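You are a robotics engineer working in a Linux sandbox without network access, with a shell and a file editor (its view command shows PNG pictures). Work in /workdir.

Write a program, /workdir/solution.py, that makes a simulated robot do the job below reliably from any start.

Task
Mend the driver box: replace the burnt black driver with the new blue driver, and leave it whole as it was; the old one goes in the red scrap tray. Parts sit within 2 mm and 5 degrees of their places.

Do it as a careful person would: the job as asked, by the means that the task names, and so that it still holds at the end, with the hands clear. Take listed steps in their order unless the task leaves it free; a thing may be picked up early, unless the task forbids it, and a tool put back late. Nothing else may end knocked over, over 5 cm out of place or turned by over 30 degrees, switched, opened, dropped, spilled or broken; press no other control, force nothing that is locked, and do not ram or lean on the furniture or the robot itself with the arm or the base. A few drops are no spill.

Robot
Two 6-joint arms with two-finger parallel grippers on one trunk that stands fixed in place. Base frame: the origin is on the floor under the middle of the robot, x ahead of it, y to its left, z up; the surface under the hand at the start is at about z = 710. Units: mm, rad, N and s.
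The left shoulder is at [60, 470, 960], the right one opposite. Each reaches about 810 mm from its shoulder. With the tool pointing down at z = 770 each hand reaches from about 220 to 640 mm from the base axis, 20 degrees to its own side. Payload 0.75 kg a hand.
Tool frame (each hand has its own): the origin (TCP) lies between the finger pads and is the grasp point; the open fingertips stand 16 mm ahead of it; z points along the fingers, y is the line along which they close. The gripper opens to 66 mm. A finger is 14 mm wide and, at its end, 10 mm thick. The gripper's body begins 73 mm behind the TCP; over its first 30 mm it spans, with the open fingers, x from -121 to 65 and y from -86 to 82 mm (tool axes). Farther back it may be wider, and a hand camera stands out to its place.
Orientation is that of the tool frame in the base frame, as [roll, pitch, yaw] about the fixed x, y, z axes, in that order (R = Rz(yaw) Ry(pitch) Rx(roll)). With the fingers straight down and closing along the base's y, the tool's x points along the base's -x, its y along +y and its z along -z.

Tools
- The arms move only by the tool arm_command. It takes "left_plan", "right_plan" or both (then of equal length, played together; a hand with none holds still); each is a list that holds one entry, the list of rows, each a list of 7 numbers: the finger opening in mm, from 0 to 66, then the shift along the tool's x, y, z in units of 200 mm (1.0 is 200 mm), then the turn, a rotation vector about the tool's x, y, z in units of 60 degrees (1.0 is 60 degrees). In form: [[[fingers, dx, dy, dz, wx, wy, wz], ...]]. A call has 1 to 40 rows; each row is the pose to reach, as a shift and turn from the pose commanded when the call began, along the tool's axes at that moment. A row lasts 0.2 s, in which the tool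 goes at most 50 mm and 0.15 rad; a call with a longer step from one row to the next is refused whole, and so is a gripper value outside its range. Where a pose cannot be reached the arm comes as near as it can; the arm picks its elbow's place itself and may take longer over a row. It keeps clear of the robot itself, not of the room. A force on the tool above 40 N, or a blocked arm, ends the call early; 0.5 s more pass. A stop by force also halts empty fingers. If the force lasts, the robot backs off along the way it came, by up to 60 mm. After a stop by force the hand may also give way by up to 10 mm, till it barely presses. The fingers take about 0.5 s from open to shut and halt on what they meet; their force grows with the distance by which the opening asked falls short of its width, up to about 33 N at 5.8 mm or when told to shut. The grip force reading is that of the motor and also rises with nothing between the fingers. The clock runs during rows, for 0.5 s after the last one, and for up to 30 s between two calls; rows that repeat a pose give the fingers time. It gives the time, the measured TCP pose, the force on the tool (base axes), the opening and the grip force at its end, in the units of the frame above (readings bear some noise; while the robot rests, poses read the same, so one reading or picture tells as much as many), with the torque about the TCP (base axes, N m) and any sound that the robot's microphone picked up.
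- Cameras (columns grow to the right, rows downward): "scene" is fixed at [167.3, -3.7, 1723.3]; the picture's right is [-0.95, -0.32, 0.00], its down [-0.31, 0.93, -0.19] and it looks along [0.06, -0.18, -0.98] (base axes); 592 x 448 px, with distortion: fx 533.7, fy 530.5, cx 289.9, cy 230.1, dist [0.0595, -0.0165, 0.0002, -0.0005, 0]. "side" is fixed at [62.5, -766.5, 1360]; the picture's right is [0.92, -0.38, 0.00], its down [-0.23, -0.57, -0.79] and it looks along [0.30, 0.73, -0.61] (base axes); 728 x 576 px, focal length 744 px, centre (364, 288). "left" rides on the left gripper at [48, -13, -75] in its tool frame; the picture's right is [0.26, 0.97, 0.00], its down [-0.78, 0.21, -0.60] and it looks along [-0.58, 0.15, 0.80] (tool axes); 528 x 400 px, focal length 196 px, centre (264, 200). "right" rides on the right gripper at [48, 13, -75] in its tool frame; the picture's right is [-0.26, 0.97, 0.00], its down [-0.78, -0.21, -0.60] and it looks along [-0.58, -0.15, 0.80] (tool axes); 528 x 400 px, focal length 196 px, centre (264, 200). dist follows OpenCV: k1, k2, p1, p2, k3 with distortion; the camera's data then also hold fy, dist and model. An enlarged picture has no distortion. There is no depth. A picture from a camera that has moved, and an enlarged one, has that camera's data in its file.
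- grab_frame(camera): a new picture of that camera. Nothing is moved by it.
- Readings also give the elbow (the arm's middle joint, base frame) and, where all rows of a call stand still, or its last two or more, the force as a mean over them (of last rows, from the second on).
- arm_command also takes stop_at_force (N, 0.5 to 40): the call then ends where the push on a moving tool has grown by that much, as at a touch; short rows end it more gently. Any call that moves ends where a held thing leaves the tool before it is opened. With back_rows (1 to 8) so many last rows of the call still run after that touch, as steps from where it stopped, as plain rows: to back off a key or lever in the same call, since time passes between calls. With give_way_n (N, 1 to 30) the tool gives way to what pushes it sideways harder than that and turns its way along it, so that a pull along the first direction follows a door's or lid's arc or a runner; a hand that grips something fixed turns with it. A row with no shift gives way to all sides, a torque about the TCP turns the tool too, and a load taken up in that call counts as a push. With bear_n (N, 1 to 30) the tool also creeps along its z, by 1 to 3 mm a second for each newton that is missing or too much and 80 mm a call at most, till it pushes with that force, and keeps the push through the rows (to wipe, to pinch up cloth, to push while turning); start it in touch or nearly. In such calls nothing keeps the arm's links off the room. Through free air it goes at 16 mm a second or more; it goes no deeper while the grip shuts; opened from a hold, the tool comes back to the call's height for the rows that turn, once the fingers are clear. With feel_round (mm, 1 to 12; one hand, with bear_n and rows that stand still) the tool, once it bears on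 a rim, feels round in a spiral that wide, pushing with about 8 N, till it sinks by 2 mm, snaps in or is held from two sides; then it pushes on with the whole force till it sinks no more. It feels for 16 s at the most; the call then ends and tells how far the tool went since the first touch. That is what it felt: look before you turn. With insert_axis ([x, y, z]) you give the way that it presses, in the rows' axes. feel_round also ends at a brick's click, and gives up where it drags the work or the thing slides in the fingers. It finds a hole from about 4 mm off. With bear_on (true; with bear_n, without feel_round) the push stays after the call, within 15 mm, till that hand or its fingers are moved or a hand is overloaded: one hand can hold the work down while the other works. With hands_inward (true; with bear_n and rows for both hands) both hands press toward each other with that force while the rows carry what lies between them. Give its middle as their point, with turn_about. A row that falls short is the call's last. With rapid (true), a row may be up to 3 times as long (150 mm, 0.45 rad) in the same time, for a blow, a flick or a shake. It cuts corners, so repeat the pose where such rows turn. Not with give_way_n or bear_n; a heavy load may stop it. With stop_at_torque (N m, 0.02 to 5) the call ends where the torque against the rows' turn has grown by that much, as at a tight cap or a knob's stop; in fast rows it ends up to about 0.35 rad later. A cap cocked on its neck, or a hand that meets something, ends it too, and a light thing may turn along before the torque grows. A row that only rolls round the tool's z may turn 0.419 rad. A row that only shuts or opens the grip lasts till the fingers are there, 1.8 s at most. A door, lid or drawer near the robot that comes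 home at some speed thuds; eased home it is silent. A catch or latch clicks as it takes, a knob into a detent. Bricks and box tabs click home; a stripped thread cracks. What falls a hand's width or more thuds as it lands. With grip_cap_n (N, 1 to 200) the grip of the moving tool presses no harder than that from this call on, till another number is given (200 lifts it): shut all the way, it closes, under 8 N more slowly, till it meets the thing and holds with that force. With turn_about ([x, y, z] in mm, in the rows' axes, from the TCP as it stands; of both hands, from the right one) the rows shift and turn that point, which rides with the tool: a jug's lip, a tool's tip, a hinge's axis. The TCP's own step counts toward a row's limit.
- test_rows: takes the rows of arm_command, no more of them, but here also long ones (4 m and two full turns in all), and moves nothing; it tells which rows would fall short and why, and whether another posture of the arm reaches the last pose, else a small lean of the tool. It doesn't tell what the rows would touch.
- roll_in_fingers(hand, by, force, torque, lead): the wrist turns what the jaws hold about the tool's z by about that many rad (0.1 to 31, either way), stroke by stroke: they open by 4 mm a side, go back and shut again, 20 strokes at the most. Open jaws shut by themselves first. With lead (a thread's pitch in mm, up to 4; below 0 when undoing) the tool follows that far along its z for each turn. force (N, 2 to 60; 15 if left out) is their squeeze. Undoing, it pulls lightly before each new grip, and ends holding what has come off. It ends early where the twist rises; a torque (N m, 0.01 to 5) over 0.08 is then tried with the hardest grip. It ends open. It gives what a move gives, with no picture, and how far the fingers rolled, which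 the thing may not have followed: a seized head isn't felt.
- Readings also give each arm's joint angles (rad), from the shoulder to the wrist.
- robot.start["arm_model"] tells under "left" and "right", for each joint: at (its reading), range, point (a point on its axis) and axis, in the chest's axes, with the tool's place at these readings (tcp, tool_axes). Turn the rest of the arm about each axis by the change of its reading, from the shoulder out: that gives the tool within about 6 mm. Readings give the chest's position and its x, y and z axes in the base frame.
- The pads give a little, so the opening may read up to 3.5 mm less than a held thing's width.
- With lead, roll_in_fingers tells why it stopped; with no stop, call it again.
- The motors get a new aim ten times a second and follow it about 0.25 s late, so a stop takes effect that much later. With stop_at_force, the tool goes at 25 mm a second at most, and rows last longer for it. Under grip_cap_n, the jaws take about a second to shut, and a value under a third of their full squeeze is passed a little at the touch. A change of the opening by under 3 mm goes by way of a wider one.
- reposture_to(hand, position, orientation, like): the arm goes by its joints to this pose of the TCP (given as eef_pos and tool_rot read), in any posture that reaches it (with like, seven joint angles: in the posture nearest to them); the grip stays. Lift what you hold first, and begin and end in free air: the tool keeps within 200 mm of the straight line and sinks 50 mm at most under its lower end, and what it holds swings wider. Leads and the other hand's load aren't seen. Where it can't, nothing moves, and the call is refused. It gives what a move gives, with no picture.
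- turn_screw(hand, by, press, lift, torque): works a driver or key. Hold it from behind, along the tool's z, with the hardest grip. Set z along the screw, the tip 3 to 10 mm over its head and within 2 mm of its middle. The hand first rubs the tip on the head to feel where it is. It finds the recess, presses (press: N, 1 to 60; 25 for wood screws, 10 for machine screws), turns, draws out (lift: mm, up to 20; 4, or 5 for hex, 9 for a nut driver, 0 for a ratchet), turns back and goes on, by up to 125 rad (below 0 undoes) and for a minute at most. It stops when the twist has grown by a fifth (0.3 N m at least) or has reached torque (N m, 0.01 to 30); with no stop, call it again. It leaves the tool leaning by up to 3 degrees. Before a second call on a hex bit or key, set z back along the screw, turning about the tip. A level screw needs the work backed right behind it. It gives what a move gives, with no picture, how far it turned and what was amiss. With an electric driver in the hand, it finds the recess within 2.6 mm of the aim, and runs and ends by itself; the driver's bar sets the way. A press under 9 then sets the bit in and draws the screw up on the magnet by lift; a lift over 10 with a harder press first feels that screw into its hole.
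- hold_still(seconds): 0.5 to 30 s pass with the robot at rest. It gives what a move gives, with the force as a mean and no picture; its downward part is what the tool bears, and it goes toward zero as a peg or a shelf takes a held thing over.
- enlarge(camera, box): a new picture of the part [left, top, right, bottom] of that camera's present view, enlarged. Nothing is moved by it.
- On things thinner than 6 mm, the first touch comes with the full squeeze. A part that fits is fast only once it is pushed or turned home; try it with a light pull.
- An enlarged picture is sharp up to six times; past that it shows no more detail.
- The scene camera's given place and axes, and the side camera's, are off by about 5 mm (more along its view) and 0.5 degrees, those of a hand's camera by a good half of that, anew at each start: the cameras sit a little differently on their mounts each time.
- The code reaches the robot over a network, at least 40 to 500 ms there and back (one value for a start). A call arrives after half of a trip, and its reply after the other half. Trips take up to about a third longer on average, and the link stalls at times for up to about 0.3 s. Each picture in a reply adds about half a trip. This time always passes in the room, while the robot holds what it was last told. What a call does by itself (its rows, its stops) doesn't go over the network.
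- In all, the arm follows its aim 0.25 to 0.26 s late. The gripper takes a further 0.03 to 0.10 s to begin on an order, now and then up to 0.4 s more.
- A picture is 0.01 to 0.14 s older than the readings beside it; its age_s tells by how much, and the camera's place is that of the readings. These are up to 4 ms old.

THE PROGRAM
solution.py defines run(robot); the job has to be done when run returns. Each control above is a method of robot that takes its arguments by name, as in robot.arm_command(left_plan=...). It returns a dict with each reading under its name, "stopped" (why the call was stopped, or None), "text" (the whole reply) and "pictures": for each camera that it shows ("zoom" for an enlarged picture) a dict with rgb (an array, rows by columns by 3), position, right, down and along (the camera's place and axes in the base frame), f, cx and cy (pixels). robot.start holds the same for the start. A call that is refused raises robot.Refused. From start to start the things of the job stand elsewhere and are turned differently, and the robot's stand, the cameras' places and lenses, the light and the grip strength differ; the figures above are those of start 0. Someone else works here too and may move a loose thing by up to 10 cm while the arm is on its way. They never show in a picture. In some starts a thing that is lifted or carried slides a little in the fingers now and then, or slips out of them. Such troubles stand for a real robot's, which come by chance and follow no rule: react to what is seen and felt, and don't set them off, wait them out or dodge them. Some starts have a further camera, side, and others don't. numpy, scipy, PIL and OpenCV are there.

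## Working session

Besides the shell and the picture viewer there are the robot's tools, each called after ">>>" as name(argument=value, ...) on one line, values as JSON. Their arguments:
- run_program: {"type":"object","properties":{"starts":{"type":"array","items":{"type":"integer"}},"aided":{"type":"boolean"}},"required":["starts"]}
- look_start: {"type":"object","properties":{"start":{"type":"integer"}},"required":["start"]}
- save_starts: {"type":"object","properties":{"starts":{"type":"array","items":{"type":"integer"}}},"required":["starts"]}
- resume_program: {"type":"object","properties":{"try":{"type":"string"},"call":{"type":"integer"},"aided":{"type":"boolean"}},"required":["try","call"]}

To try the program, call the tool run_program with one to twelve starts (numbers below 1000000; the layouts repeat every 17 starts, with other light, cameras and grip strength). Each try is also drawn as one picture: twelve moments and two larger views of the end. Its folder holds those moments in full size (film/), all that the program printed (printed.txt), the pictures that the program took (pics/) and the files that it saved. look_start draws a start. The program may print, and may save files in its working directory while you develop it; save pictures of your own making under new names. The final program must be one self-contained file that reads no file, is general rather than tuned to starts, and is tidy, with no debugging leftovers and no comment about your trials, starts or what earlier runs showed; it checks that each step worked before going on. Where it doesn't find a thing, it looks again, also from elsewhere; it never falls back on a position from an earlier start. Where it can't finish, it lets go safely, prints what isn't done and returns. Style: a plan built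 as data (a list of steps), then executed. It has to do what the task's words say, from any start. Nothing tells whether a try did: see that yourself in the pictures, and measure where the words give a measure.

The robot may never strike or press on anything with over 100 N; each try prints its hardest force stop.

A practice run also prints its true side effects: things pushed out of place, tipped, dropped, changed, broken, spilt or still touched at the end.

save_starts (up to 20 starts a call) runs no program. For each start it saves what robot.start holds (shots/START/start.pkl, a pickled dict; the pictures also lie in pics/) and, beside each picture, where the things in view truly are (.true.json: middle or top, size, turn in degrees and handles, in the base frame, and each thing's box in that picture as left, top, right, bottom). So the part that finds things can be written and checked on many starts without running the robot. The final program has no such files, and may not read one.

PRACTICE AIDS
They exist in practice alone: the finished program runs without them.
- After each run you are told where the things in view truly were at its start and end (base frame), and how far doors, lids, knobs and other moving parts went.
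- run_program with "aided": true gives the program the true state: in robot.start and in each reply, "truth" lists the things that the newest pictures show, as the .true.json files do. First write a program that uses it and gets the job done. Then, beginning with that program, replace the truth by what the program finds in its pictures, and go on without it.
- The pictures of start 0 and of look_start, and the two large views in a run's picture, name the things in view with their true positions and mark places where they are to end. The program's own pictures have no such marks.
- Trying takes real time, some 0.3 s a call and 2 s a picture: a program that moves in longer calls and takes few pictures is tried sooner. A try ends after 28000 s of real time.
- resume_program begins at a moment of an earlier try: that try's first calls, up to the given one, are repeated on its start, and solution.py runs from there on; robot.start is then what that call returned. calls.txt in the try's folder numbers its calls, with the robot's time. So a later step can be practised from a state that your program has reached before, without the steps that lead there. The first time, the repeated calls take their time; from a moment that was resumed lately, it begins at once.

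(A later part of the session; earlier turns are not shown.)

```bash
cd /workdir && cat src/c_models.py src/f_bench.py
```

```text
# ---------------------------------------------------------------- the things of the job (mm)

TABLE_Z = 710.0
BOARD_Z = TABLE_Z + 42.0
TRAY_FLOOR = 4.0
SLOTS = (-57.0, -19.0, 19.0, 57.0)
SEAT_Z = 3.0
PIN_LENGTH = 5.9
SINK_MIDDLE = 1.05
DRIVER_HEIGHT = 24.75
HOOD_HEIGHT = 35.0


def driver_blocks(burnt=False, pins=True):
    """A driver stands on the tips of its pins; its yellow end points along -x."""
    sink, board = (DARK, DARK) if burnt else (BLUE, RED)
    blocks = [(-11.95, 11.95, -9, 9, 8.4, 9.9, board, True),
              (-11.95, -6.85, -9, 9, 9.9, 9.95, YELLOW, True),
              (-11, -7.4, -1.8, 1.8, 9.9, 11.2, SCREEN, False),
              (-5.85, 7.95, -6.46, 6.46, 9.9, 13.4, sink, True)]
    blocks += [(-5.85, 7.95, y - 0.68, y + 0.68, 13.4, DRIVER_HEIGHT, sink, True) for y in np.linspace(-5.78, 5.78, 5)]
    for y in (-6.35, 6.35):
        blocks.append((-10.2, 10.2, y - 1.27, y + 1.27, PIN_LENGTH, 8.4, DARK, True))
        if pins:
            blocks.append((-9.3, 9.3, y - 0.4, y + 0.4, 0, PIN_LENGTH, SCREEN, False))
    return blocks


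def placed(blocks, x, y, z):
    return [tuple(np.add(b[:6], (x, x, y, y, z, z))) + b[6:] for b in blocks]


@lru_cache
def box_shape(drivers):
    """The box's origin is the middle of its board. drivers: "good", "unknown" or None for each slot."""
    blocks = [(-55, 55, -100, 100, -42, -1.6, METAL, False), (-49.8, 49.8, -94.6, 94.6, -1.6, 0, GREEN, True)]
    blocks += [(-20.2, 20.2, y - 2.35, y + 2.35, 0, 8.2, DARK, True) for y in (-78.8, 78.8)]
    for y, driver in zip(SLOTS, drivers):
        slot = [(-18.1, -12.95, -9.6, 9.6, 0, 0.05, YELLOW, True),
                (33.15, 43.05, -13, 3.9, 0, 8.75, WHITE, True),
                (34, 43, 8, 17, 0, 11.3, SCREEN, False)]
        slot += [(-11.5, 11.5, row - 2.3, row + 2.3, 0, 8.55, DARK, True) for row in (-6.35, 6.35)]
        if driver == "unknown":
            slot.append((-12.5, 12.5, -9.5, 9.5, 8.6, SEAT_Z + DRIVER_HEIGHT, SCREEN, False))
        elif driver:
            slot += placed(driver_blocks(pins=False), 0, 0, SEAT_Z)
        blocks += placed(slot, 0, y, 0)
    return Shape(blocks)


def hood_blocks(slots=True):
    """The hood stands on its open side, with its slotted top up."""
    x, y, z = 21.6, 82.6, HOOD_HEIGHT - 2.4
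    blocks = [(-24, 24, -85, 85, z, HOOD_HEIGHT, WHITE, True), (-x, x, -y, y, z - 0.03, z, SHADE, False)]
    for side in (-1, 1):
        blocks += [(*sorted((side * x, side * 24)), -85, 85, 0, z, WHITE, True),
                   (-x, x, *sorted((side * y, side * 85)), 0, z, WHITE, True),
                   (side * x - 0.03, side * x + 0.03, -y, y, 0.03, z, SHADE, False),
                   (-x, x, side * y - 0.03, side * y + 0.03, 0.03, z, SHADE, False)]
    return blocks + [(-15, 15, y - 2, y + 2, z - 0.06, HOOD_HEIGHT + 0.03, HOLE, slots) for y in range(-70, 71, 10)]


def finger_shape(opening, material=DARK):
    """The last 30 mm of both fingers, about the point between their pads."""
    hulls = []
    for side in (-1, 1):
        corners = []
        for back in (0, 30):
            front, rear = 4.94 + 0.19 * back, -4.94 - 0.36 * back
            inner, outer = opening / 2 - 0.17 + 0.106 * back, opening / 2 + 1.51 + 0.458 * back
            outline = ((front, inner), (front, outer), (rear, outer), (rear, inner))
            corners += [(x, side * (y + 0.011 * x), 16 - back + 0.043 * x) for x, y in outline]
        edges = [(i, (i + 1) % 4) for i in range(4)] + [(i, i + 4) for i in range(4)]
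        hulls.append((np.array(corners), material, edges))
    return Shape(hulls=hulls)


def finger_screen(opening):
    """All that the fingers may hide from their own camera."""
    hulls = []
    for side in (-1, 1):
        corners = []
        for back, inner, outer, front, rear in ((-0.6, -0.6, 2.2, 5.4, -5.6), (30, 2.2, 16.5, 11.2, -17),
                                                (45, 3.5, 36, 19, -40), (70, 5, 50, 24, -70)):
            corners += [(x, side * (opening / 2 + y), 16 - back) for x in (front, rear) for y in (inner, outer)]
        hulls += [(np.array(corners[k:k + 8]), SCREEN, []) for k in (0, 4, 8)]
    return Shape(hulls=hulls)


def tray_shape(x, y, height):
    walls = [(s * x - 1.5, s * x + 1.5, -y, y, 0, height, METAL, False) for s in (-1, 1)]
    walls += [(-x, x, s * y - 1.5, s * y + 1.5, 0, height, METAL, False) for s in (-1, 1)]
    return Shape(walls + [(-x, x, -y, y, 0, TRAY_FLOOR, METAL, False)])


SCRAP_TRAY = tray_shape(48.5, 53.5, 25)
SPARES_TRAY = tray_shape(38.5, 43.5, 9)
PLATFORM = Shape([(-500, 188, -999, 999, TABLE_Z, 835, NOTHING, False)])
NEW_DRIVER = Shape(driver_blocks(), spacing=0.5)
BURNT_DRIVER = Shape(driver_blocks(burnt=True), spacing=0.5)
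DRIVER_OUTLINE = Shape([block[:7] + (True,) for block in driver_blocks()])
HOOD = Shape(hood_blocks())
CLOSED_BOX = Shape(box_shape((None,) * 4).blocks + hood_blocks())
OUTLINES = {HOOD: Shape(hood_blocks(slots=False)),
            CLOSED_BOX: Shape(box_shape((None,) * 4).blocks + hood_blocks(slots=False))}


def ring(x, y, z):
    return [(x, y, z), (-x, y, z), (-x, -y, z), (x, -y, z), (x, y, z)]


def on_leaflet(*points):
    """Points of the leaflet's sheet, each given by how far it is to the left and up from the middle of its foot."""
    return [(up * np.sin(LEAFLET_LEAN), left, up * np.cos(LEAFLET_LEAN)) for left, up in points]


LEAFLET_LEAN = 0.468
BOX_PATTERN = pattern(GREEN, [[(28, -90, 0), (-45, -90, 0), (-45, 90, 0), (28, 90, 0)], [(-32, -85, 0), (-32, 85, 0)],
                              [(47, -90, 0), (47, 90, 0)]],
                      [ring(60, 105, 0), ring(14, 76, HOOD_HEIGHT), [(38, -62, 7), (38, 60, 7)]])
HOOD_PATTERN = pattern(BUSY, [ring(21, 83, HOOD_HEIGHT), ring(21, 83, 14)], [ring(48, 108, 14)], 9.0)
SCRAP_PATTERN = pattern(RED, [ring(44, 49, 25), ring(30, 35, 14)], [ring(60, 65, 25), ring(60, 65, 0)], 8.0)
SPARES_PATTERN = pattern(GREEN, [ring(35, 40, 7), ring(20, 25, 7)], [ring(47, 52, 7)], 8.0)
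LEAFLET_PATTERN = pattern(
    GREEN, [on_leaflet((178, 215), (90, 188)), on_leaflet((165, 232), (85, 212)), on_leaflet((42, 212), (-46, 187)),
            on_leaflet((-88, 207), (-178, 183)), on_leaflet((174, 82), (48, 43), (28, 86)),
            on_leaflet((-18, 29), (-183, 29), (-183, 104), (-18, 104), (-18, 29))],
    [on_leaflet((195, 150), (-195, 150)), on_leaflet((195, 285), (-195, 285)), on_leaflet((3, 15), (3, 130)),
     on_leaflet((155, 110), (55, 82)), on_leaflet((-35, 66), (-170, 66)), on_leaflet((190, 45), (90, 15)),
     on_leaflet((200, 20), (200, 270)), on_leaflet((-202, 20), (-202, 270))])
LEAFLET = Shape(hulls=[(np.array([(x, y, z) for x, z in ((-12, 0), (134, 285), (200, 0)) for y in (-220, 220)]),
                        NOTHING, [])])


def resting(blocks, axis, degrees):
    """A part's pose when it has rolled over by an angle and lies on a level surface."""
    R = turn(np.radians(degrees) * np.eye(3)[axis])
    corners = np.array([corner for b in blocks for corner in product(b[0:2], b[2:4], b[4:6])])
    middle = R @ (corners.min(0) + corners.max(0)) / 2
    return pose((*-middle[:2], -(corners @ R[2]).min()), R)


DRIVER_STOPS = [resting(driver_blocks(), *roll) for roll in ((0, 0), (0, 99.7), (0, -99.7), (1, 105), (1, -112.3))]
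DRIVER_RESTS = DRIVER_STOPS + [resting(driver_blocks(), *roll) for roll in [*product((0, 1), (-74, 74)), (0, 180)]]
DRIVER_LEANS = [resting(driver_blocks(), *roll) for roll in ((0, 15), (0, -15), (1, 20), (1, -20))]
HOOD_STOPS = [resting(hood_blocks(), 0, degrees) for degrees in (0, 90, -90)]
HOOD_ROLLS = [resting(hood_blocks(), 1, degrees) for degrees in range(0, 360, 30)]
HOOD_RESTS = HOOD_STOPS + HOOD_ROLLS[3::3]


# ---------------------------------------------------------------- what is known of the bench

Grasp = namedtuple("Grasp", "pose width opening cost firm")
HALF_TURN = flat_pose(0, 0, 0, np.pi)


def grasp_pose(pad, heading, tilt):
    """The fingers' pose that has the place 5 mm behind their tips at the point pad."""
    return pose(pad, pointing_down(heading, tilt)) @ pose((0, 0, -11))


def squared(hold):
    """A part's pose in the fingers once their pads have turned it to lie flat against them."""
    normal = hold[:3, :3] @ np.round(hold[1, :3])
    return nudged(hold, np.r_[0, 0, 0, np.cross(normal, (0, 1, 0))], about=11 * UP)


def driver_grasps():
    """By the heat sink from above, at a pinch also askew, or by the board's edges from all round. Those squarely
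    across the fins are firm enough to plug."""
    grasps = []
    for quarter, degrees in product(range(4), range(-180, 180, 5)):
        heading, tilt, lengthwise = quarter * np.pi / 2, np.radians(degrees), quarter % 2
        if abs(degrees) <= 60:
            T = grasp_pose((SINK_MIDDLE, 0, 14.5 + 5 * np.cos(tilt) + 5 * abs(np.sin(tilt))), heading, tilt)
            width, opening = (13.8, 28.0) if lengthwise else (12.9, 24.0)
            firm = not lengthwise and abs(degrees) <= 35
            grasps.append(Grasp(T, width, opening, (degrees / 35) ** 2 + 0.3 * lengthwise, firm))
            grasps += [Grasp(flat_pose(0, 0, 0, askew) @ T, width + 1, 28.0, grasps[-1].cost + 4, False)
                       for askew in (-0.3, 0.3) if degrees % 10 == 0]
        if abs(degrees) >= 50 and degrees % 10 == 0:
            T = grasp_pose((0, 0, 9.5 + 1.5 * np.cos(tilt)), heading, tilt)
            grasps.append(Grasp(T, 18.0 + 6 * lengthwise, 36.0, 1.8, False))
    return grasps


def hood_grasps():
    """Across the hood, from any of its four long sides. Those in the middle of its top are firm enough to plug."""
    grasps = []
    for side, heading, along, degrees in product(range(4), (np.pi / 2, -np.pi / 2), (0, -60, 60), range(-60, 61, 5)):
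        width, height = (35.0, 48.0) if side % 2 else (48.0, 35.0)
        for depth, play in (7.0 if side % 2 else 12.0, 18.0), (7.0, 8.0):
            T = inverse(HOOD_ROLLS[3 * side]) @ grasp_pose((0, along, height - depth), heading, np.radians(degrees))
            firm = not side and not along and abs(degrees) <= 25 and depth > 10
            clear = room_left([T], hand_points(width + play), [(pose(HOOD.middle), HOOD.corners[-1] - HOOD.middle)])
            if (firm or degrees % 15 == 0) and clear[0] >= 0:
                grasps.append(Grasp(T, width, width + play, (degrees / 35) ** 2 + abs(along) / 40 + 15 / play, firm))
    return grasps


class Part:
    """A thing that gets carried. It is plugged into the box, lies loose at a pose, is held, or is lost.

    rests: the ways in which it can lie, stops: those in which it may be left to change the grip (upright first),
    leans: poses from which it falls upright. hover and touch: the heights over its home at which it clears all
    and at which it meets its seat, leeway: how far off it may be then.
    """

    def __init__(self, name, shape, colours, grasps, rests, stops, leans, hover, touch, leeway):
        self.name, self.shape, self.colours, self.grasps = name, shape, colours, grasps
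        self.rests, self.stops, self.leans = rests, stops, leans
        self.hover, self.touch, self.leeway = hover, touch, leeway
        self.home = None
        self.plugged = self.doubted = self.confirmed = False
        self.pose = self.last_pose = None
        self.hand = self.grasp = self.hold = None

    @property
    def missing(self):
        return not self.plugged and not self.hand and (self.pose is None or self.doubted)


def solid(T, x0, x1, y0, y1, z0, z1):
    low, high = np.array([x0, y0, z0], float), np.array([x1, y1, z1], float)
    return T @ pose((low + high) / 2), (high - low) / 2


def over(shape, T, point):
    return bool(np.all(np.abs(apply(inverse(T), point)[:2]) < shape.corners[-1, :2]))


class Bench:
    def __init__(self):
        self.box = self.scrap_tray = self.spares_tray = self.leaflet = None
        self.slots = ("unknown",) * 4
        self.table = np.zeros((0, 2))
        driver = driver_grasps(), DRIVER_RESTS, DRIVER_STOPS, DRIVER_LEANS, 40.0, 6.4, (1.3, 0.8, 0.05, 0.05, 0.05)
        hood = hood_grasps(), HOOD_RESTS, HOOD_STOPS, [], 45.0, 8.2, (1.3, 1.3, 0.025, 0.04, 0.015)
        self.hood = Part("hood", HOOD, (BUSY,), *hood)
        self.burnt = Part("burnt driver", BURNT_DRIVER, (DARK, YELLOW), *driver)
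        self.spare = Part("new driver", NEW_DRIVER, (BLUE, RED, YELLOW), *driver)
        self.parts = (self.hood, self.burnt, self.spare)
        self.hood.home, self.hood.plugged = np.eye(4), True

    def turn_box_round(self):
        """Take in that the box stands the other way round than was thought."""
        self.box, self.hood.home = self.box @ HALF_TURN, HALF_TURN @ self.hood.home

    def pose_of(self, part):
        if part.hand:
            return part.hand.pose @ part.hold
        return self.box @ part.home if part.plugged and self.box is not None else part.pose

    def trays(self):
        trays = (SCRAP_TRAY, self.scrap_tray), (SPARES_TRAY, self.spares_tray)
        return [(shape, T) for shape, T in trays if T is not None]

    def support(self, point):
        """The height of the surface under a point."""
        if over(CLOSED_BOX, self.box, point):
            return BOARD_Z
        return TABLE_Z + TRAY_FLOOR * any(over(shape, T, point) for shape, T in self.trays())

    def settled(self, part, T):
        """The pose in which a part rests on what is under it that is nearest to a given one."""
        rest = max(part.rests, key=lambda rest: rest[2, :3] @ T[2, :3])
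        return on_level(T @ inverse(rest), self.support(apply(T, part.shape.middle))) @ rest

    def known_parts(self, without):
        return [(p, self.pose_of(p)) for p in self.parts if p is not without and self.pose_of(p) is not None]

    def held(self):
        return [(part.shape, self.pose_of(part)) for part in self.parts if part.hand]

    def bodies(self, without=None):
        """Shapes with their poses, for telling what hides what in a picture. The box comes first."""
        bodies = [(box_shape(self.slots), self.box)] + [(p.shape, T) for p, T in self.known_parts(without)]
        bodies += self.trays() + [(PLATFORM, np.eye(4)), (LEAFLET, self.leaflet)]
        return [(shape, T) for shape, T in bodies if T is not None]

    def solids(self, without=None):
        """Blocks (pose, half sizes) that a hand has to keep clear of. The table comes first."""
        solids = [solid(np.eye(4), -500, 1500, -999, 999, 0, TABLE_Z), solid(np.eye(4), -500, 185, -999, 999, 0, 835)]
        if self.box is None:
            return solids
        solids += [solid(self.box, -56, 56, -101, 101, -42, 0), solid(self.box, -21, 44, -81, 81, 0, 11.5)]
        for y in (y for y, driver in zip(SLOTS, self.slots) if driver):
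            solids += [solid(self.box, -12, 12, y - 9, y + 9, 0, 15), solid(self.box, -7, 9, y - 7.5, y + 7.5, 0, 28)]
        for part, T in self.known_parts(without):
            if not part.hand:
                solids.append((T @ pose(part.shape.middle), np.ptp(part.shape.corners, axis=0) / 2 + 2))
        for shape, T in self.trays():
            solids += [solid(T, *np.add(block[:6], (-3, 3, -3, 3, -9, 0.5))) for block in shape.blocks]
        if self.leaflet is not None:
            solids.append(solid(self.leaflet @ pose(rotation=turn((0, LEAFLET_LEAN, 0))), -10, 200, -222, 222, 0, 310))
        return solids
```

```bash
cd /workdir && cat src/i_job.py
```

```text
# ---------------------------------------------------------------- handling


def moved(A, B):
    twist = twist_between(A, B)
    return length(twist[:3]) > 12 or length(twist[3:]) > 0.15


class Job:
    def __init__(self, robot):
        self.hands = [Hand(robot, side) for side in ("left", "right")]
        self.cameras = [FixedCamera(robot, name) for name in ("scene", "side") if name in robot.start["pictures"]]
        self.bench = Bench()

    # ------------------------------------------------------------ going about

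    def load(self, hand):
        """The part that a hand holds. One that has left the fingers is noted as lost."""
        for part in self.bench.parts:
            if part.hand is hand:
                if not hand.empty:
                    return part
                part.last_pose, part.hand = hand.pose @ part.hold, None
                raise Trouble(f"the {part.name} slipped out of the fingers")

    def go(self, hand, goal, opening=None):
        hand.move(*plan_way(self.bench, hand, goal, self.load(hand), opening), opening=opening)
        self.load(hand)

    def park(self, hand):
        side = 1 if hand.side == "left" else -1
        place = pose((300, 340 * side, PARKING_Z), pointing_down(-side * np.radians(50), np.radians(25)))
        if length((hand.pose - place)[:3, 3]) > 45:
            self.go(hand, place)

    def travel(self, hand, goal, opening=None):
        """Take a hand to a pose, with the other one out of the way."""
        self.park(self.hands[hand is self.hands[0]])
        self.go(hand, goal, opening)

    def look_from_above(self, point, distance, facing=None):
        free = [hand for hand in self.hands if not self.load(hand)]
        hand, lookout = plan_lookout(self.bench, free, point, distance, facing)
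        self.travel(hand, lookout, OPEN)
        return hand

    # ------------------------------------------------------------ looking

    def survey(self):
        """Find the box, sight each free hand on it, and find the trays, the leaflet and the bare table."""
        bench = self.bench
        for hand in self.hands:
            self.park(hand)
        for camera in self.cameras + self.hands:
            views = [camera.look()]
            fit = find_box(bench, views[0], *WHOLE_BENCH, camera=camera)
            if fit is not None:
                break
        else:
            raise Trouble("the box is nowhere to be seen")
        bench.box = on_level(fit.pose, BOARD_Z)
        bench.table = bare_table(bench, views[0])
        for hand in self.hands:
            if not self.load(hand):
                self.travel(hand, plan_lookout(bench, [hand], bench.box[:3, 3], 280, 0.0)[1], OPEN)
                if len(hand.finger_views) < 3:
                    hand.find_fingers()
                views.append(see_box(bench, hand, hand.look()))
        bench.scrap_tray = bench.spares_tray = bench.leaflet = None
        bench.scrap_tray = find_flat(bench, SCRAP_PATTERN, views, *WHOLE_BENCH)
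        bench.spares_tray = find_flat(bench, SPARES_PATTERN, views, *WHOLE_BENCH)
        bench.leaflet = find_flat(bench, LEAFLET_PATTERN, views, *WHOLE_BENCH, np.radians(range(-45, 46, 3)))

    def search(self, part):
        """Find a part whose place isn't known: with the fixed cameras, then with the hands from place to place."""
        bench = self.bench
        if part.last_pose is None:
            part.last_pose = bench.box
        for hand in self.hands:
            self.park(hand)
        before = part.last_pose
        if any(find_loose(bench, part, camera.sighted(bench), 450) for camera in self.cameras):
            part.confirmed = not moved(before, part.pose)
            return
        for x, y, facing in ((0, 0, None), (60, 0, np.pi / 2), (60, 0, -np.pi / 2), (0, 180, None), (0, -180, None)):
            point = np.array([*(part.last_pose[:2, 3] + (x, y)), TABLE_Z])
            if find_loose(bench, part, self.look_from_above(point, 260, facing), 450):
                return
        raise Trouble(f"the {part.name} is nowhere to be seen")

    def observe(self, hand, part):
        """Renew a part's pose from a hand that is near it. From some sides a part hardly shows; it is then taken
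        to be where the fixed cameras have seen it again."""
        bench = self.bench
        if part.plugged or part is not bench.hood and over(CLOSED_BOX, bench.box, part.pose[:3, 3]):
            see_box(bench, hand, hand.look())
        if not part.plugged and not find_loose(bench, part, hand, 140) and not part.confirmed:
            part.doubted = True
            raise Trouble(f"the {part.name} is not where it was")

    def close_view(self, part, hand):
        """A view of a part near its home, with enough of the box to tell where that is."""
        if part is self.bench.hood:
            return hand.look()
        nearby = apply(self.bench.box @ part.home, list(product((-25, 45), (-45, 45), (0, 20))))
        return hand.look(np.vstack([nearby, apply(self.bench.pose_of(part), part.shape.corners)]))

    def offset(self, part):
        """Measure how far a held part is from its home, along and about the box's axes."""
        bench, hand = self.bench, part.hand
        self.load(hand)
        view = self.close_view(part, hand)
        if not see_hold(bench, part, view):
            raise Trouble(f"the {part.name} sits badly in the fingers")
        see_box(bench, hand, view, (5, 3, 2, 1, 0.6))
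        return twist_between(part.home, inverse(bench.box) @ bench.pose_of(part))

    # ------------------------------------------------------------ taking and leaving

    def reach_for(self, part, hand, grasp):
        """Bring the open fingers round a part. Tells whether it lay where it was thought to."""
        expected = self.bench.pose_of(part)
        top = apply(expected, part.shape.corners)[:, 2].max()
        for distance in max(60.0, top + 40 - (expected @ grasp.pose)[2, 3]), 24.0:
            goal = backed(self.bench.pose_of(part) @ grasp.pose, distance)
            if distance > 24:
                self.travel(hand, goal, grasp.opening)
            else:
                hand.move(goal, pace=12)
            self.observe(hand, part)
            if moved(expected, self.bench.pose_of(part)):
                return False
        hand.descend(self.bench.pose_of(part) @ grasp.pose)
        return True

    def take(self, part, hand, grasp):
        hand.ease()
        hand.grip(SHUT)
        if not (grasp.width - 4 if grasp.firm else 8) < hand.width < grasp.width + 2:
            width = hand.width
            self.withdraw(hand, grasp.opening)
            raise Trouble(f"the fingers shut to {width:.0f} mm, which is not on the {part.name}")
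        resting_at = self.bench.pose_of(part)
        part.hand, part.grasp, part.hold = hand, grasp, squared(inverse(grasp.pose))
        part.plugged, part.pose = False, None
        if over(CLOSED_BOX, self.bench.box, resting_at[:3, 3]):
            self.unplug(part)
        hand.move(raised(resting_at @ grasp.pose, 40), pace=10, touching=True)
        self.load(hand)

    def unplug(self, part):
        """Pull harder bit by bit, so that the hand doesn't fly up when the part lets go."""
        hand, gripped = part.hand, part.hand.pose
        hand.heard = ""
        for pull in 4, 7, 10, 13, 17, 22:
            hand.push(gripped, pull)
            self.load(hand)
            if "pop" in hand.heard or hand.pose[2, 3] > gripped[2, 3] + 6:
                return
        part.hand, part.plugged = None, True
        hand.ease()
        self.withdraw(hand, part.grasp.opening)
        raise Trouble(f"the {part.name} does not come off")

    def withdraw(self, hand, opening):
        hand.grip(opening)
        hand.move(raised(hand.pose, 45), pace=10, touching=True)

    def let_go(self, part):
        hand = part.hand
        part.pose = part.last_pose = self.bench.pose_of(part)
        part.hand, part.doubted = None, False
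        self.withdraw(hand, part.grasp.opening)

    def feel_down(self, hand, goal):
        """Lower a hand to about a pose, till it or its load is borne."""
        hand.move(raised(goal, 12), pace=10)
        for depth in (4, 9, 14, 19):
            hand.move(raised(goal, -depth), pace=4, touching=True)
            self.load(hand)
            if hand.pose[2, 3] > goal[2, 3] - depth + 2.5:
                break

    def set_down(self, part, place):
        """Lower a held part till the surface bears it, and let go."""
        self.feel_down(part.hand, place @ inverse(part.hold))
        part.hand.ease()
        self.let_go(part)
        part.pose = part.last_pose = self.bench.settled(part, part.pose)

    def drag(self, part, hand, touch, shift):
        """Slide a loose part along with the tips of the shut fingers."""
        expected = part.pose
        top = apply(expected, part.shape.corners)[:, 2].max()
        self.travel(hand, raised(touch, top + 50 - touch[2, 3]), SHUT)
        self.observe(hand, part)
        if not moved(expected, part.pose):
            hand.misgivings.append(touch)
            self.feel_down(hand, shifted(touch, twist_between(expected, part.pose, part.shape.middle)[:3]))
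            pressing = raised(hand.pose, -7)
            hand.move(pressing, shifted(pressing, shift), pace=5, touching=True)
            part.pose = part.last_pose = self.bench.settled(part, shifted(part.pose, shift))
            hand.move(raised(hand.pose, top + 50 - hand.pose[2, 3]), pace=10, touching=True)
            self.observe(hand, part)

    def plug_in(self, part):
        """Lower a held part onto its home till it touches squarely, then push till it clicks. The catch is weak,
        so the hand keeps leaning on the part a little till the fingers are open."""
        bench, hand = self.bench, part.hand

        def over_home(x, y, z):
            return bench.box @ pose((x, y, z)) @ part.home @ inverse(part.hold)

        lead, may_have_slid, pushes = np.zeros(2), True, 0
        for _ in range(8):
            hand.move(over_home(*lead, part.touch + 9), pace=8)
            if may_have_slid:
                self.offset(part)
            hand.heard = ""
            hand.move(over_home(*lead, part.touch - 2), pace=4, touching=True)
            miss = self.offset(part)
            may_have_slid = square = np.all(np.abs(miss[[0, 1, 3, 4, 5]]) < part.leeway)
            if square:
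                for force in 8, 13, 18:
                    if not attempt(hand.push, over_home(*miss[:2], 0), -force) or hand.latched:
                        break
                hand.push(hand.pose, -0.5)
                if hand.latched:
                    return self.let_go(part)
                pushes += 1
                if pushes == 2:
                    break
            lead -= 0.7 * np.clip(miss[:2], -3, 3)
        raise Trouble(f"the {part.name} does not go in")

    def check_seated(self, part, hand):
        bench, part.plugged = self.bench, True
        view = see_box(bench, hand, self.close_view(part, hand))
        fitting = fit_slotted if part is bench.hood else fit_shape
        home = bench.box @ part.home
        fit = fitting(part.shape, home, [view], (3, 2, 1, 0.6), [2] * 3 + [0.04] * 3, bench.bodies(part))
        off = twist_between(home, fit.pose)
        if not hand.latched or fit.share < 0.5 or length(off[:3]) > 2 or length(off[3:]) > np.radians(5):
            part.plugged = False
            raise Trouble(f"the {part.name} is not fast in its place")

    def pick_up(self, part, hand, grasp):
        try:
            if self.reach_for(part, hand, grasp):
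                self.take(part, hand, grasp)
        except Trouble:
            part.doubted = True
            raise
        finally:
            part.confirmed = False
        self.check_hold(part)

    def check_hold(self, part):
        """The burnt driver is as dark as the fingers, and need not land precisely."""
        if part.hand and part is not self.bench.burnt:
            see_hold(self.bench, part, part.hand.look(apply(self.bench.pose_of(part), part.shape.corners * 1.5)))

    def put_away(self, part, place, may_leave=None):
        hand = part.hand
        self.travel(hand, raised(place @ inverse(part.hold), part.hover))
        if not may_leave or may_leave(hand):
            self.check_hold(part)
            self.set_down(part, place)
            self.observe(hand, part)

    def put_home(self, part):
        """The hood hides the box from the hand that holds it, so that hand first looks from beside it."""
        bench, hand = self.bench, part.hand

        def above():
            return raised(bench.box @ part.home @ inverse(part.hold), part.hover)

        if part is bench.hood:
            self.travel(hand, plan_sidestep(bench, part, above()))
            see_box(bench, hand, hand.look(), (16, 12, 8, 5, 3, 2, 1, 0.6))
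        self.travel(hand, above())
        expected = bench.box
        self.offset(part)
        if not moved(expected, bench.box):
            self.plug_in(part)
            self.check_seated(part, hand)

    def bring(self, part, goals, arrived, plug=False, may_leave=None):
        """Carry a part to one of the places that goals() gives with their costs, changing the grip if need be,
        till arrived() says that it is there."""
        bench = self.bench
        for _ in range(16):
            if part.missing:
                self.search(part)
            if not part.hand and arrived():
                return
            drag = part is bench.hood and not part.hand and not part.plugged and plan_drag(bench, self.hands, part)
            if drag:
                self.drag(part, *drag)
                continue
            hand, grasp, place, final = plan_carry(bench, self.hands, part, *goals(), plug)
            held, target = part.hand, (place if part.hand else bench.pose_of(part)) @ grasp.pose
            try:
                if not held:
                    self.pick_up(part, hand, grasp)
                elif final and plug:
                    self.put_home(part)
                else:
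                    self.put_away(part, place, final and may_leave)
            except Trouble:
                if not (held and hand.empty):
                    hand.misgivings.append(target)
                raise
        raise Trouble(f"the {part.name} does not get to its place")

    def plug(self, part):
        self.bring(part, lambda: ([self.bench.box @ part.home], 0.0), lambda: part.plugged, plug=True)

    # ------------------------------------------------------------ the steps

    def look_round(self):
        for hand in self.hands:
            if not hand.finger_views:
                hand.find_fingers()
                self.park(hand)
                hand.find_fingers()
        for camera in self.cameras:
            camera.view = camera.look()
        self.survey()
        self.search(self.bench.spare)

    def take_hood_off(self):
        bench, hood = self.bench, self.bench.hood

        def goals():
            places = free_places(bench, hood, hood.stops[:1], 60)
            if not places:
                raise Trouble("the table has no room for the hood")
            xy = np.array(places)[:, :2, 3]
            to_spare, to_box = (np.linalg.norm(xy - T[:2, 3], axis=1) for T in (bench.spare.last_pose, bench.box))
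            return places, np.maximum(0, 190 - to_spare) / 40 + to_box / 300 + np.maximum(0, 170 - abs(xy[:, 1])) / 100

        def stands_aside():
            T = bench.pose_of(hood)
            return T[2, 2] > 0.98 and room_left([T], part_points(hood, room=6.0), bench.solids(hood)[1:])[0] >= 0

        self.bring(hood, goals, stands_aside)

    def find_burnt_driver(self):
        see_slots(self.bench, self.look_from_above(self.bench.box[:3, 3], 200, yaw_of(self.bench.box)))

    def scrap_burnt_driver(self):
        bench, burnt = self.bench, self.bench.burnt

        def tray():
            if bench.scrap_tray is None:
                raise Trouble("the scrap tray is nowhere to be seen")
            return bench.scrap_tray

        def goals():
            spots = list(product(((0, 0), (-12, 0), (12, 0), (0, -15), (0, 15)), range(0, 360, 30), burnt.rests))
            return ([tray() @ flat_pose(*xy, TRAY_FLOOR, np.radians(yaw)) @ rest for xy, yaw, rest in spots],
                    [length(xy) / 20 + 2 * (1 - rest[2, 2]) for xy, _, rest in spots])

        def lies_in_tray():
            middle = apply(inverse(tray()) @ bench.pose_of(burnt), BURNT_DRIVER.middle)
            return bool(np.all(middle < (42, 47, 30)) and np.all(middle[:2] > (-42, -47)))

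        def tray_is_below(hand):
            expected, bench.scrap_tray = tray(), None
            bench.scrap_tray = find_flat(bench, SCRAP_PATTERN, [hand.look()], expected[:2, 3], (140, 140))
            return length((tray() - expected)[:3, 3]) < 12

        self.bring(burnt, goals, lies_in_tray, may_leave=tray_is_below)

    def fit_new_driver(self):
        self.plug(self.bench.spare)

    def put_hood_back(self):
        self.plug(self.bench.hood)

    def clear_hands(self):
        for hand in self.hands:
            self.park(hand)

    # ------------------------------------------------------------ when something has gone wrong

    def free_hands(self):
        """Note what the hands have lost, and lift them away from the things."""
        for hand in self.hands:
            attempt(self.load, hand)
            if hand.pose[2, 3] < BOARD_Z + 70:
                opening = hand.opening if self.load(hand) else min(OPEN, max(hand.opening, hand.width + 8))
                hand.ease()
                hand.grip(opening)
                hand.move(raised(hand.pose, 35), pace=10, touching=True)

    def find_lost_parts(self):
        for part in self.bench.parts:
            if part.last_pose is not None and part.missing:
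                self.search(part)

    def recover(self):
        for remedy in self.free_hands, self.find_lost_parts, self.survey:
            attempt(remedy)

    def lay_down(self, part):
        places = free_places(self.bench, part, part.rests, 24)
        self.put_away(part, plan_carry(self.bench, self.hands, part, places).place)

    def give_up(self):
        attempt(self.free_hands)
        for part in self.bench.parts:
            for _ in range(2):
                if part.hand:
                    attempt(self.lay_down, part)
        attempt(self.clear_hands)


def attempt(action, *arguments):
    """Do something, and tell whether it worked."""
    try:
        action(*arguments)
    except Trouble as trouble:
        print(f"trouble: {trouble}")
        return False
    return True


PLAN = [("find the box, the trays and the new driver", Job.look_round),
        ("take the hood off and set it down", Job.take_hood_off),
        ("find the burnt driver", Job.find_burnt_driver),
        ("put the burnt driver in the scrap tray", Job.scrap_burnt_driver),
        ("plug the new driver in", Job.fit_new_driver),
        ("put the hood back", Job.put_hood_back),
        ("move the hands clear", Job.clear_hands)]
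ATTEMPTS = 9


def run(robot):
    job = Job(robot)
    for number, (words, step) in enumerate(PLAN):
        for failures in range(ATTEMPTS):
            if failures:
                job.recover()
            if attempt(step, job):
                print(f"done: {words}")
                break
        else:
            job.give_up()
            print("not done: " + "; ".join(words for words, _ in PLAN[number:]))
            return
```

```bash
cd /workdir && kill 5303 5306; nohup python exp/mkhs.py runs/049_start123 > /tmp/a.txt 2>&1 &
cd /workdir && cp solution.py exp/solution_050.py && rm -rf exp/src_050 && cp -r src exp/src_050; cat src/e_hand.py; cat exp/ld.py
```

```text
# ---------------------------------------------------------------- one arm with its gripper and camera

OPEN, SHUT = 66.0, 0.0
PARKING_Z = TABLE_Z + 310.0


class Trouble(Exception):
    """Something did not go as meant."""


def backed(T, distance):
    """The fingers' pose moved as nearly upward as it can be without moving along their closing line."""
    up = UP - T[2, 1] * T[:3, 1]
    return shifted(T, distance * up / length(up))


class Hand:
    """Moves the fingers to poses in the room as the hand's own camera sees it.

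    The joints are soft and stick, so each rests somewhere in a band about its aim. The middles and widths of the
    bands are learnt from the readings, and the aim runs ahead of each joint by what that joint lags.
    misgivings are poses at which something has failed, and which are therefore chosen less readily.
    """

    USUAL_FINGERS = pose((3.7, 0.0, -1.5))
    HALF_BANDS = np.array([3.0, 20.0, 5.0, 3.5, 5.5, 3.5]) * 1e-3
    STIFFNESS = np.array([100.0, 150.0, 170.0, 80.0, 80.0, 15.0]) * 1e3

    def __init__(self, robot, side):
        self.robot, self.side = robot, side
        self.chain = Chain(robot.start, side)
        self.take_readings(robot.start)
        self.camera = View(robot.start["pictures"][side]).carried(inverse(self.reading))
        self.aim = self.reading.copy()
        self.opening = min(OPEN, self.width)
        self.fingers, self.finger_views = self.USUAL_FINGERS, []
        self.bias = np.zeros(6)
        self.play = np.stack([np.zeros(6), self.HALF_BANDS], 1)
        self.doubt = np.array([np.diag([0.02, 0.2 * half]) ** 2 for half in self.HALF_BANDS])
        self.heard = ""
        self.misgivings = []

    def take_readings(self, reply):
        own = {key[len(self.side) + 1:]: value for key, value in reply.items() if key.startswith(self.side + "_")}
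        self.reading = pose(own["eef_pos"], Rotation.from_euler("xyz", own["tool_rot"]).as_matrix())
        self.width, self.upthrust = own["grip_width"], own["ft_force"][2]

    @property
    def joints(self):
        return self.chain.joints(self.reading)

    @property
    def latched(self):
        """Whether, of the sounds of a catch, that of its taking was heard last."""
        return self.heard.rfind("snap") > self.heard.rfind("pop")

    @property
    def pose(self):
        """Where the fingers are in the room: the reading, put right by what the camera has shown."""
        return self.as_seen(self.reading)

    @property
    def empty(self):
        return self.width < 6

    def as_seen(self, reading):
        return nudged(reading @ self.fingers, self.bias)

    def as_read(self, T):
        """What the arm reads with the fingers at a pose, or at each of an array of poses."""
        T = np.array(T)
        T[..., :3, :3] = turn(-self.bias[3:]) @ T[..., :3, :3]
        T[..., :3, 3] -= self.bias[:3]
        return T @ inverse(self.fingers)

    def correct(self, change):
        """Take in that the fingers, and all that their camera has just shown, really lie off by a change."""
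        self.bias = twist_between(self.reading @ self.fingers, change @ self.pose)

    def picture(self, points=None):
        """A view in the tool's frame; with points, an enlarged one of the part that holds them. The arm creeps on
        a little after a move, so the camera's place also renews the reading."""
        if points is None:
            view = View(self.robot.grab_frame(camera=self.side)["pictures"][self.side])
        else:
            view = View(enlarged(self.robot, self.side, self.camera.carried(self.pose @ inverse(self.fingers)), points))
        self.reading = view.frame @ inverse(self.camera.frame)
        return view.carried(inverse(self.reading))

    def look(self, points=None):
        view = self.picture(points).carried(self.pose @ inverse(self.fingers))
        view.screens = [(finger_screen(self.width), self.pose)]
        return view

    def find_fingers(self):
        """The camera sits a little differently each time; pictures of the open fingers before several
        backgrounds tell how. Each call adds one."""
        shape, usual = finger_shape(OPEN), self.USUAL_FINGERS
        outline = apply(self.pose @ inverse(self.fingers) @ usual, list(product((-18, 14), (-48, 48), (-12, 26))))
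        self.finger_views.append(self.picture(outline))
        shifts = np.array(list(product(np.arange(-10.0, 11.0), repeat=3)))
        contrast = sum(edge_contrast(shape, usual, view, shifts, 1.0) for view in self.finger_views)
        fits = []
        for _ in range(6):
            shift = shifts[contrast.argmax()]
            contrast[np.abs(shifts - shift).max(1) < 2.5] = -np.inf
            fits.append(fit_shape(shape, shifted(usual, shift), self.finger_views, (1.5, 1, 0.6, 0.6),
                                  [3] * 3 + [0.003] * 3))
        fit = max(fits, key=lambda fit: fit.share)
        if fit.share > 0.6:
            self.fingers = fit.pose

    def command(self, control, **arguments):
        try:
            reply = control(**arguments)
        except self.robot.Refused as refusal:
            raise Trouble(f"the {self.side} arm refuses: {refusal}") from None
        self.take_readings(reply)
        self.heard += str(reply.get("heard", ""))
        return reply

    def send(self, aims, opening):
        """Command a string of aims, cut into such rows and calls as the robot takes."""
        rows = [T for A, B in zip([self.aim] + aims, aims) for T in between(A, B, 48.0, 0.145)]
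        self.opening = float(opening)
        for first in range(0, len(rows), 40):
            batch = rows[first:first + 40]
            steps = [inverse(self.aim) @ aim for aim in batch]
            plan = [[self.opening, *(s[:3, 3] / 200).tolist(), *(turn_vector(s) / np.radians(60)).tolist()]
                    for s in steps]
            reply = self.command(self.robot.arm_command, **{self.side + "_plan": [plan]})
            self.aim = batch[-1]
            stopped = reply["stopped"] or "out of reach" in reply["text"] and "cannot reach that far"
            if stopped:
                self.renew_aim(overstretched=not reply["stopped"])
                raise Trouble(f"the {self.side} arm stopped: {stopped}")

    def renew_aim(self, overstretched):
        """After a stop the commanded pose isn't known, so give a new one: where the hand is, or, for an
        overstretched arm that is clear of the things, a little nearer to the shoulder."""
        drawn_in = 0.06 * (overstretched and self.pose[2, 3] > BOARD_Z + 70)
        self.aim = shifted(self.reading, -drawn_in * self.chain.span(self.reading))
        self.command(self.robot.reposture_to, hand=self.side, position=self.aim[:3, 3].tolist(),
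                     orientation=Rotation.from_matrix(self.aim[:3, :3]).as_euler("xyz").tolist())

    def aim_for(self, reading, heading, force=0.0):
        """The aim that brings the joints, each moving one way (heading), to a reading against a downward force."""
        J = self.chain.forward(self.chain.joints(reading))[1]
        return nudged(reading, J @ (heading * self.play[:, 1] - self.play[:, 0] + J[2] * force / self.STIFFNESS))

    def move(self, *poses, opening=None, pace=40.0, touching=False):
        """Go through poses in straight lines, by pace (mm) a row. The joints' lags are learnt where the fingers
        end free and near the table; high above it the joints bear another load."""
        last, setout, upthrust = self.reading, self.joints, self.upthrust
        heading, extreme, aims = np.zeros(6), setout, []
        for goal in map(self.as_read, poses):
            for T in between(last, goal, pace, min(0.13, pace / 150)):
                joints = self.chain.joints(T)
                turned = np.abs(joints - extreme) > 1e-3
                heading = np.where(turned, np.sign(joints - extreme), heading)
                extreme = np.where(turned, joints, extreme)
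                aims.append(self.aim_for(T, heading))
            last = goal
        self.send(aims + aims[-1:] * (1 if pace < 15 else 3), self.opening if opening is None else opening)
        if not touching and self.upthrust < max(upthrust, 3) + 4 and self.reading[2, 3] < PARKING_Z - 35:
            self.learn_play(heading, length(self.joints - setout))

    def push(self, goal, force):
        """Slowly build up a force (N, upward) on what holds the fingers at or short of a pose."""
        reading = self.as_read(goal)
        rates = self.chain.joints(raised(reading, np.sign(force))) - self.chain.joints(reading)
        aims = between(self.aim, self.aim_for(reading, np.clip(rates / 3e-4, -1, 1), force), 2.5, 0.02)
        self.send(aims + aims[-1:], self.opening)

    def learn_play(self, heading, travel):
        lag = self.joints - self.chain.joints(self.aim)
        for j in range(6):
            self.doubt[j] += np.diag([0.03 * travel + 3e-4, 0.1 * travel * self.HALF_BANDS[j] + 1e-4]) ** 2
            sense = np.array([1.0, -heading[j]])
            noise = 3e-3 + (0 if heading[j] else self.play[j, 1])
            gain = self.doubt[j] @ sense / (sense @ self.doubt[j] @ sense + noise ** 2)
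            self.play[j] += gain * (lag[j] - sense @ self.play[j])
            self.doubt[j] -= np.outer(gain, sense @ self.doubt[j])
        self.play[:, 1] = np.clip(self.play[:, 1], 0.6 * self.HALF_BANDS, 1.6 * self.HALF_BANDS)

    def descend(self, goal):
        """Come down to a pose, again if the sticking joints leave the fingers off it. A light touch at the
        very end does no harm."""
        lead, free = np.zeros(3), max(self.upthrust, 1.5)
        for misses in range(4):
            if misses:
                self.move(backed(goal, 10), pace=8)
            self.move(shifted(goal, lead), pace=5)
            miss = (self.pose - goal)[:3, 3]
            touching = self.upthrust > free + 5 or miss[2] > 7
            if touching and (miss[2] > 4 or length(miss[:2]) > 3):
                self.move(backed(goal, 40), pace=10, touching=True)
                raise Trouble(f"the {self.side} fingers meet something on their way down")
            miss[2] *= not touching
            if length(miss @ goal[:3, :3] / (2.2, 3.0, 2.5)) < 1:
                return
            lead = np.clip(lead - 0.5 * miss, -3, 3)

    def ease(self):
        """Stop pushing: aim each joint at the middle of its band, where it gives way to both sides alike."""
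        self.move(self.pose, pace=10, touching=True)

    def grip(self, opening):
        self.send([self.aim] * 4, opening)


def enlarged(robot, camera, view, points):
    """A sharper picture of the part of a camera's view that holds the points."""
    pixels = np.clip(view.project(points)[0], 0, view.size)
    share = np.clip((np.ptp(pixels, axis=0) / view.size).max(), 1 / 6, 0.95)
    half = np.floor(share * view.size / 2)
    middle = np.round(np.clip((pixels.min(0) + pixels.max(0)) / 2, half, view.size - half))
    return robot.enlarge(camera=camera, box=[int(v) for v in np.r_[middle - half, middle + half]])["pictures"]["zoom"]


import pickle,time,glob,sys
for f in sorted(glob.glob('src/[a-z]_*.py'))+['exp/dev.py']: exec(open(f).read())
_s=open('exp/pm.py').read(); exec(_s[_s.index('def draw'):])
```

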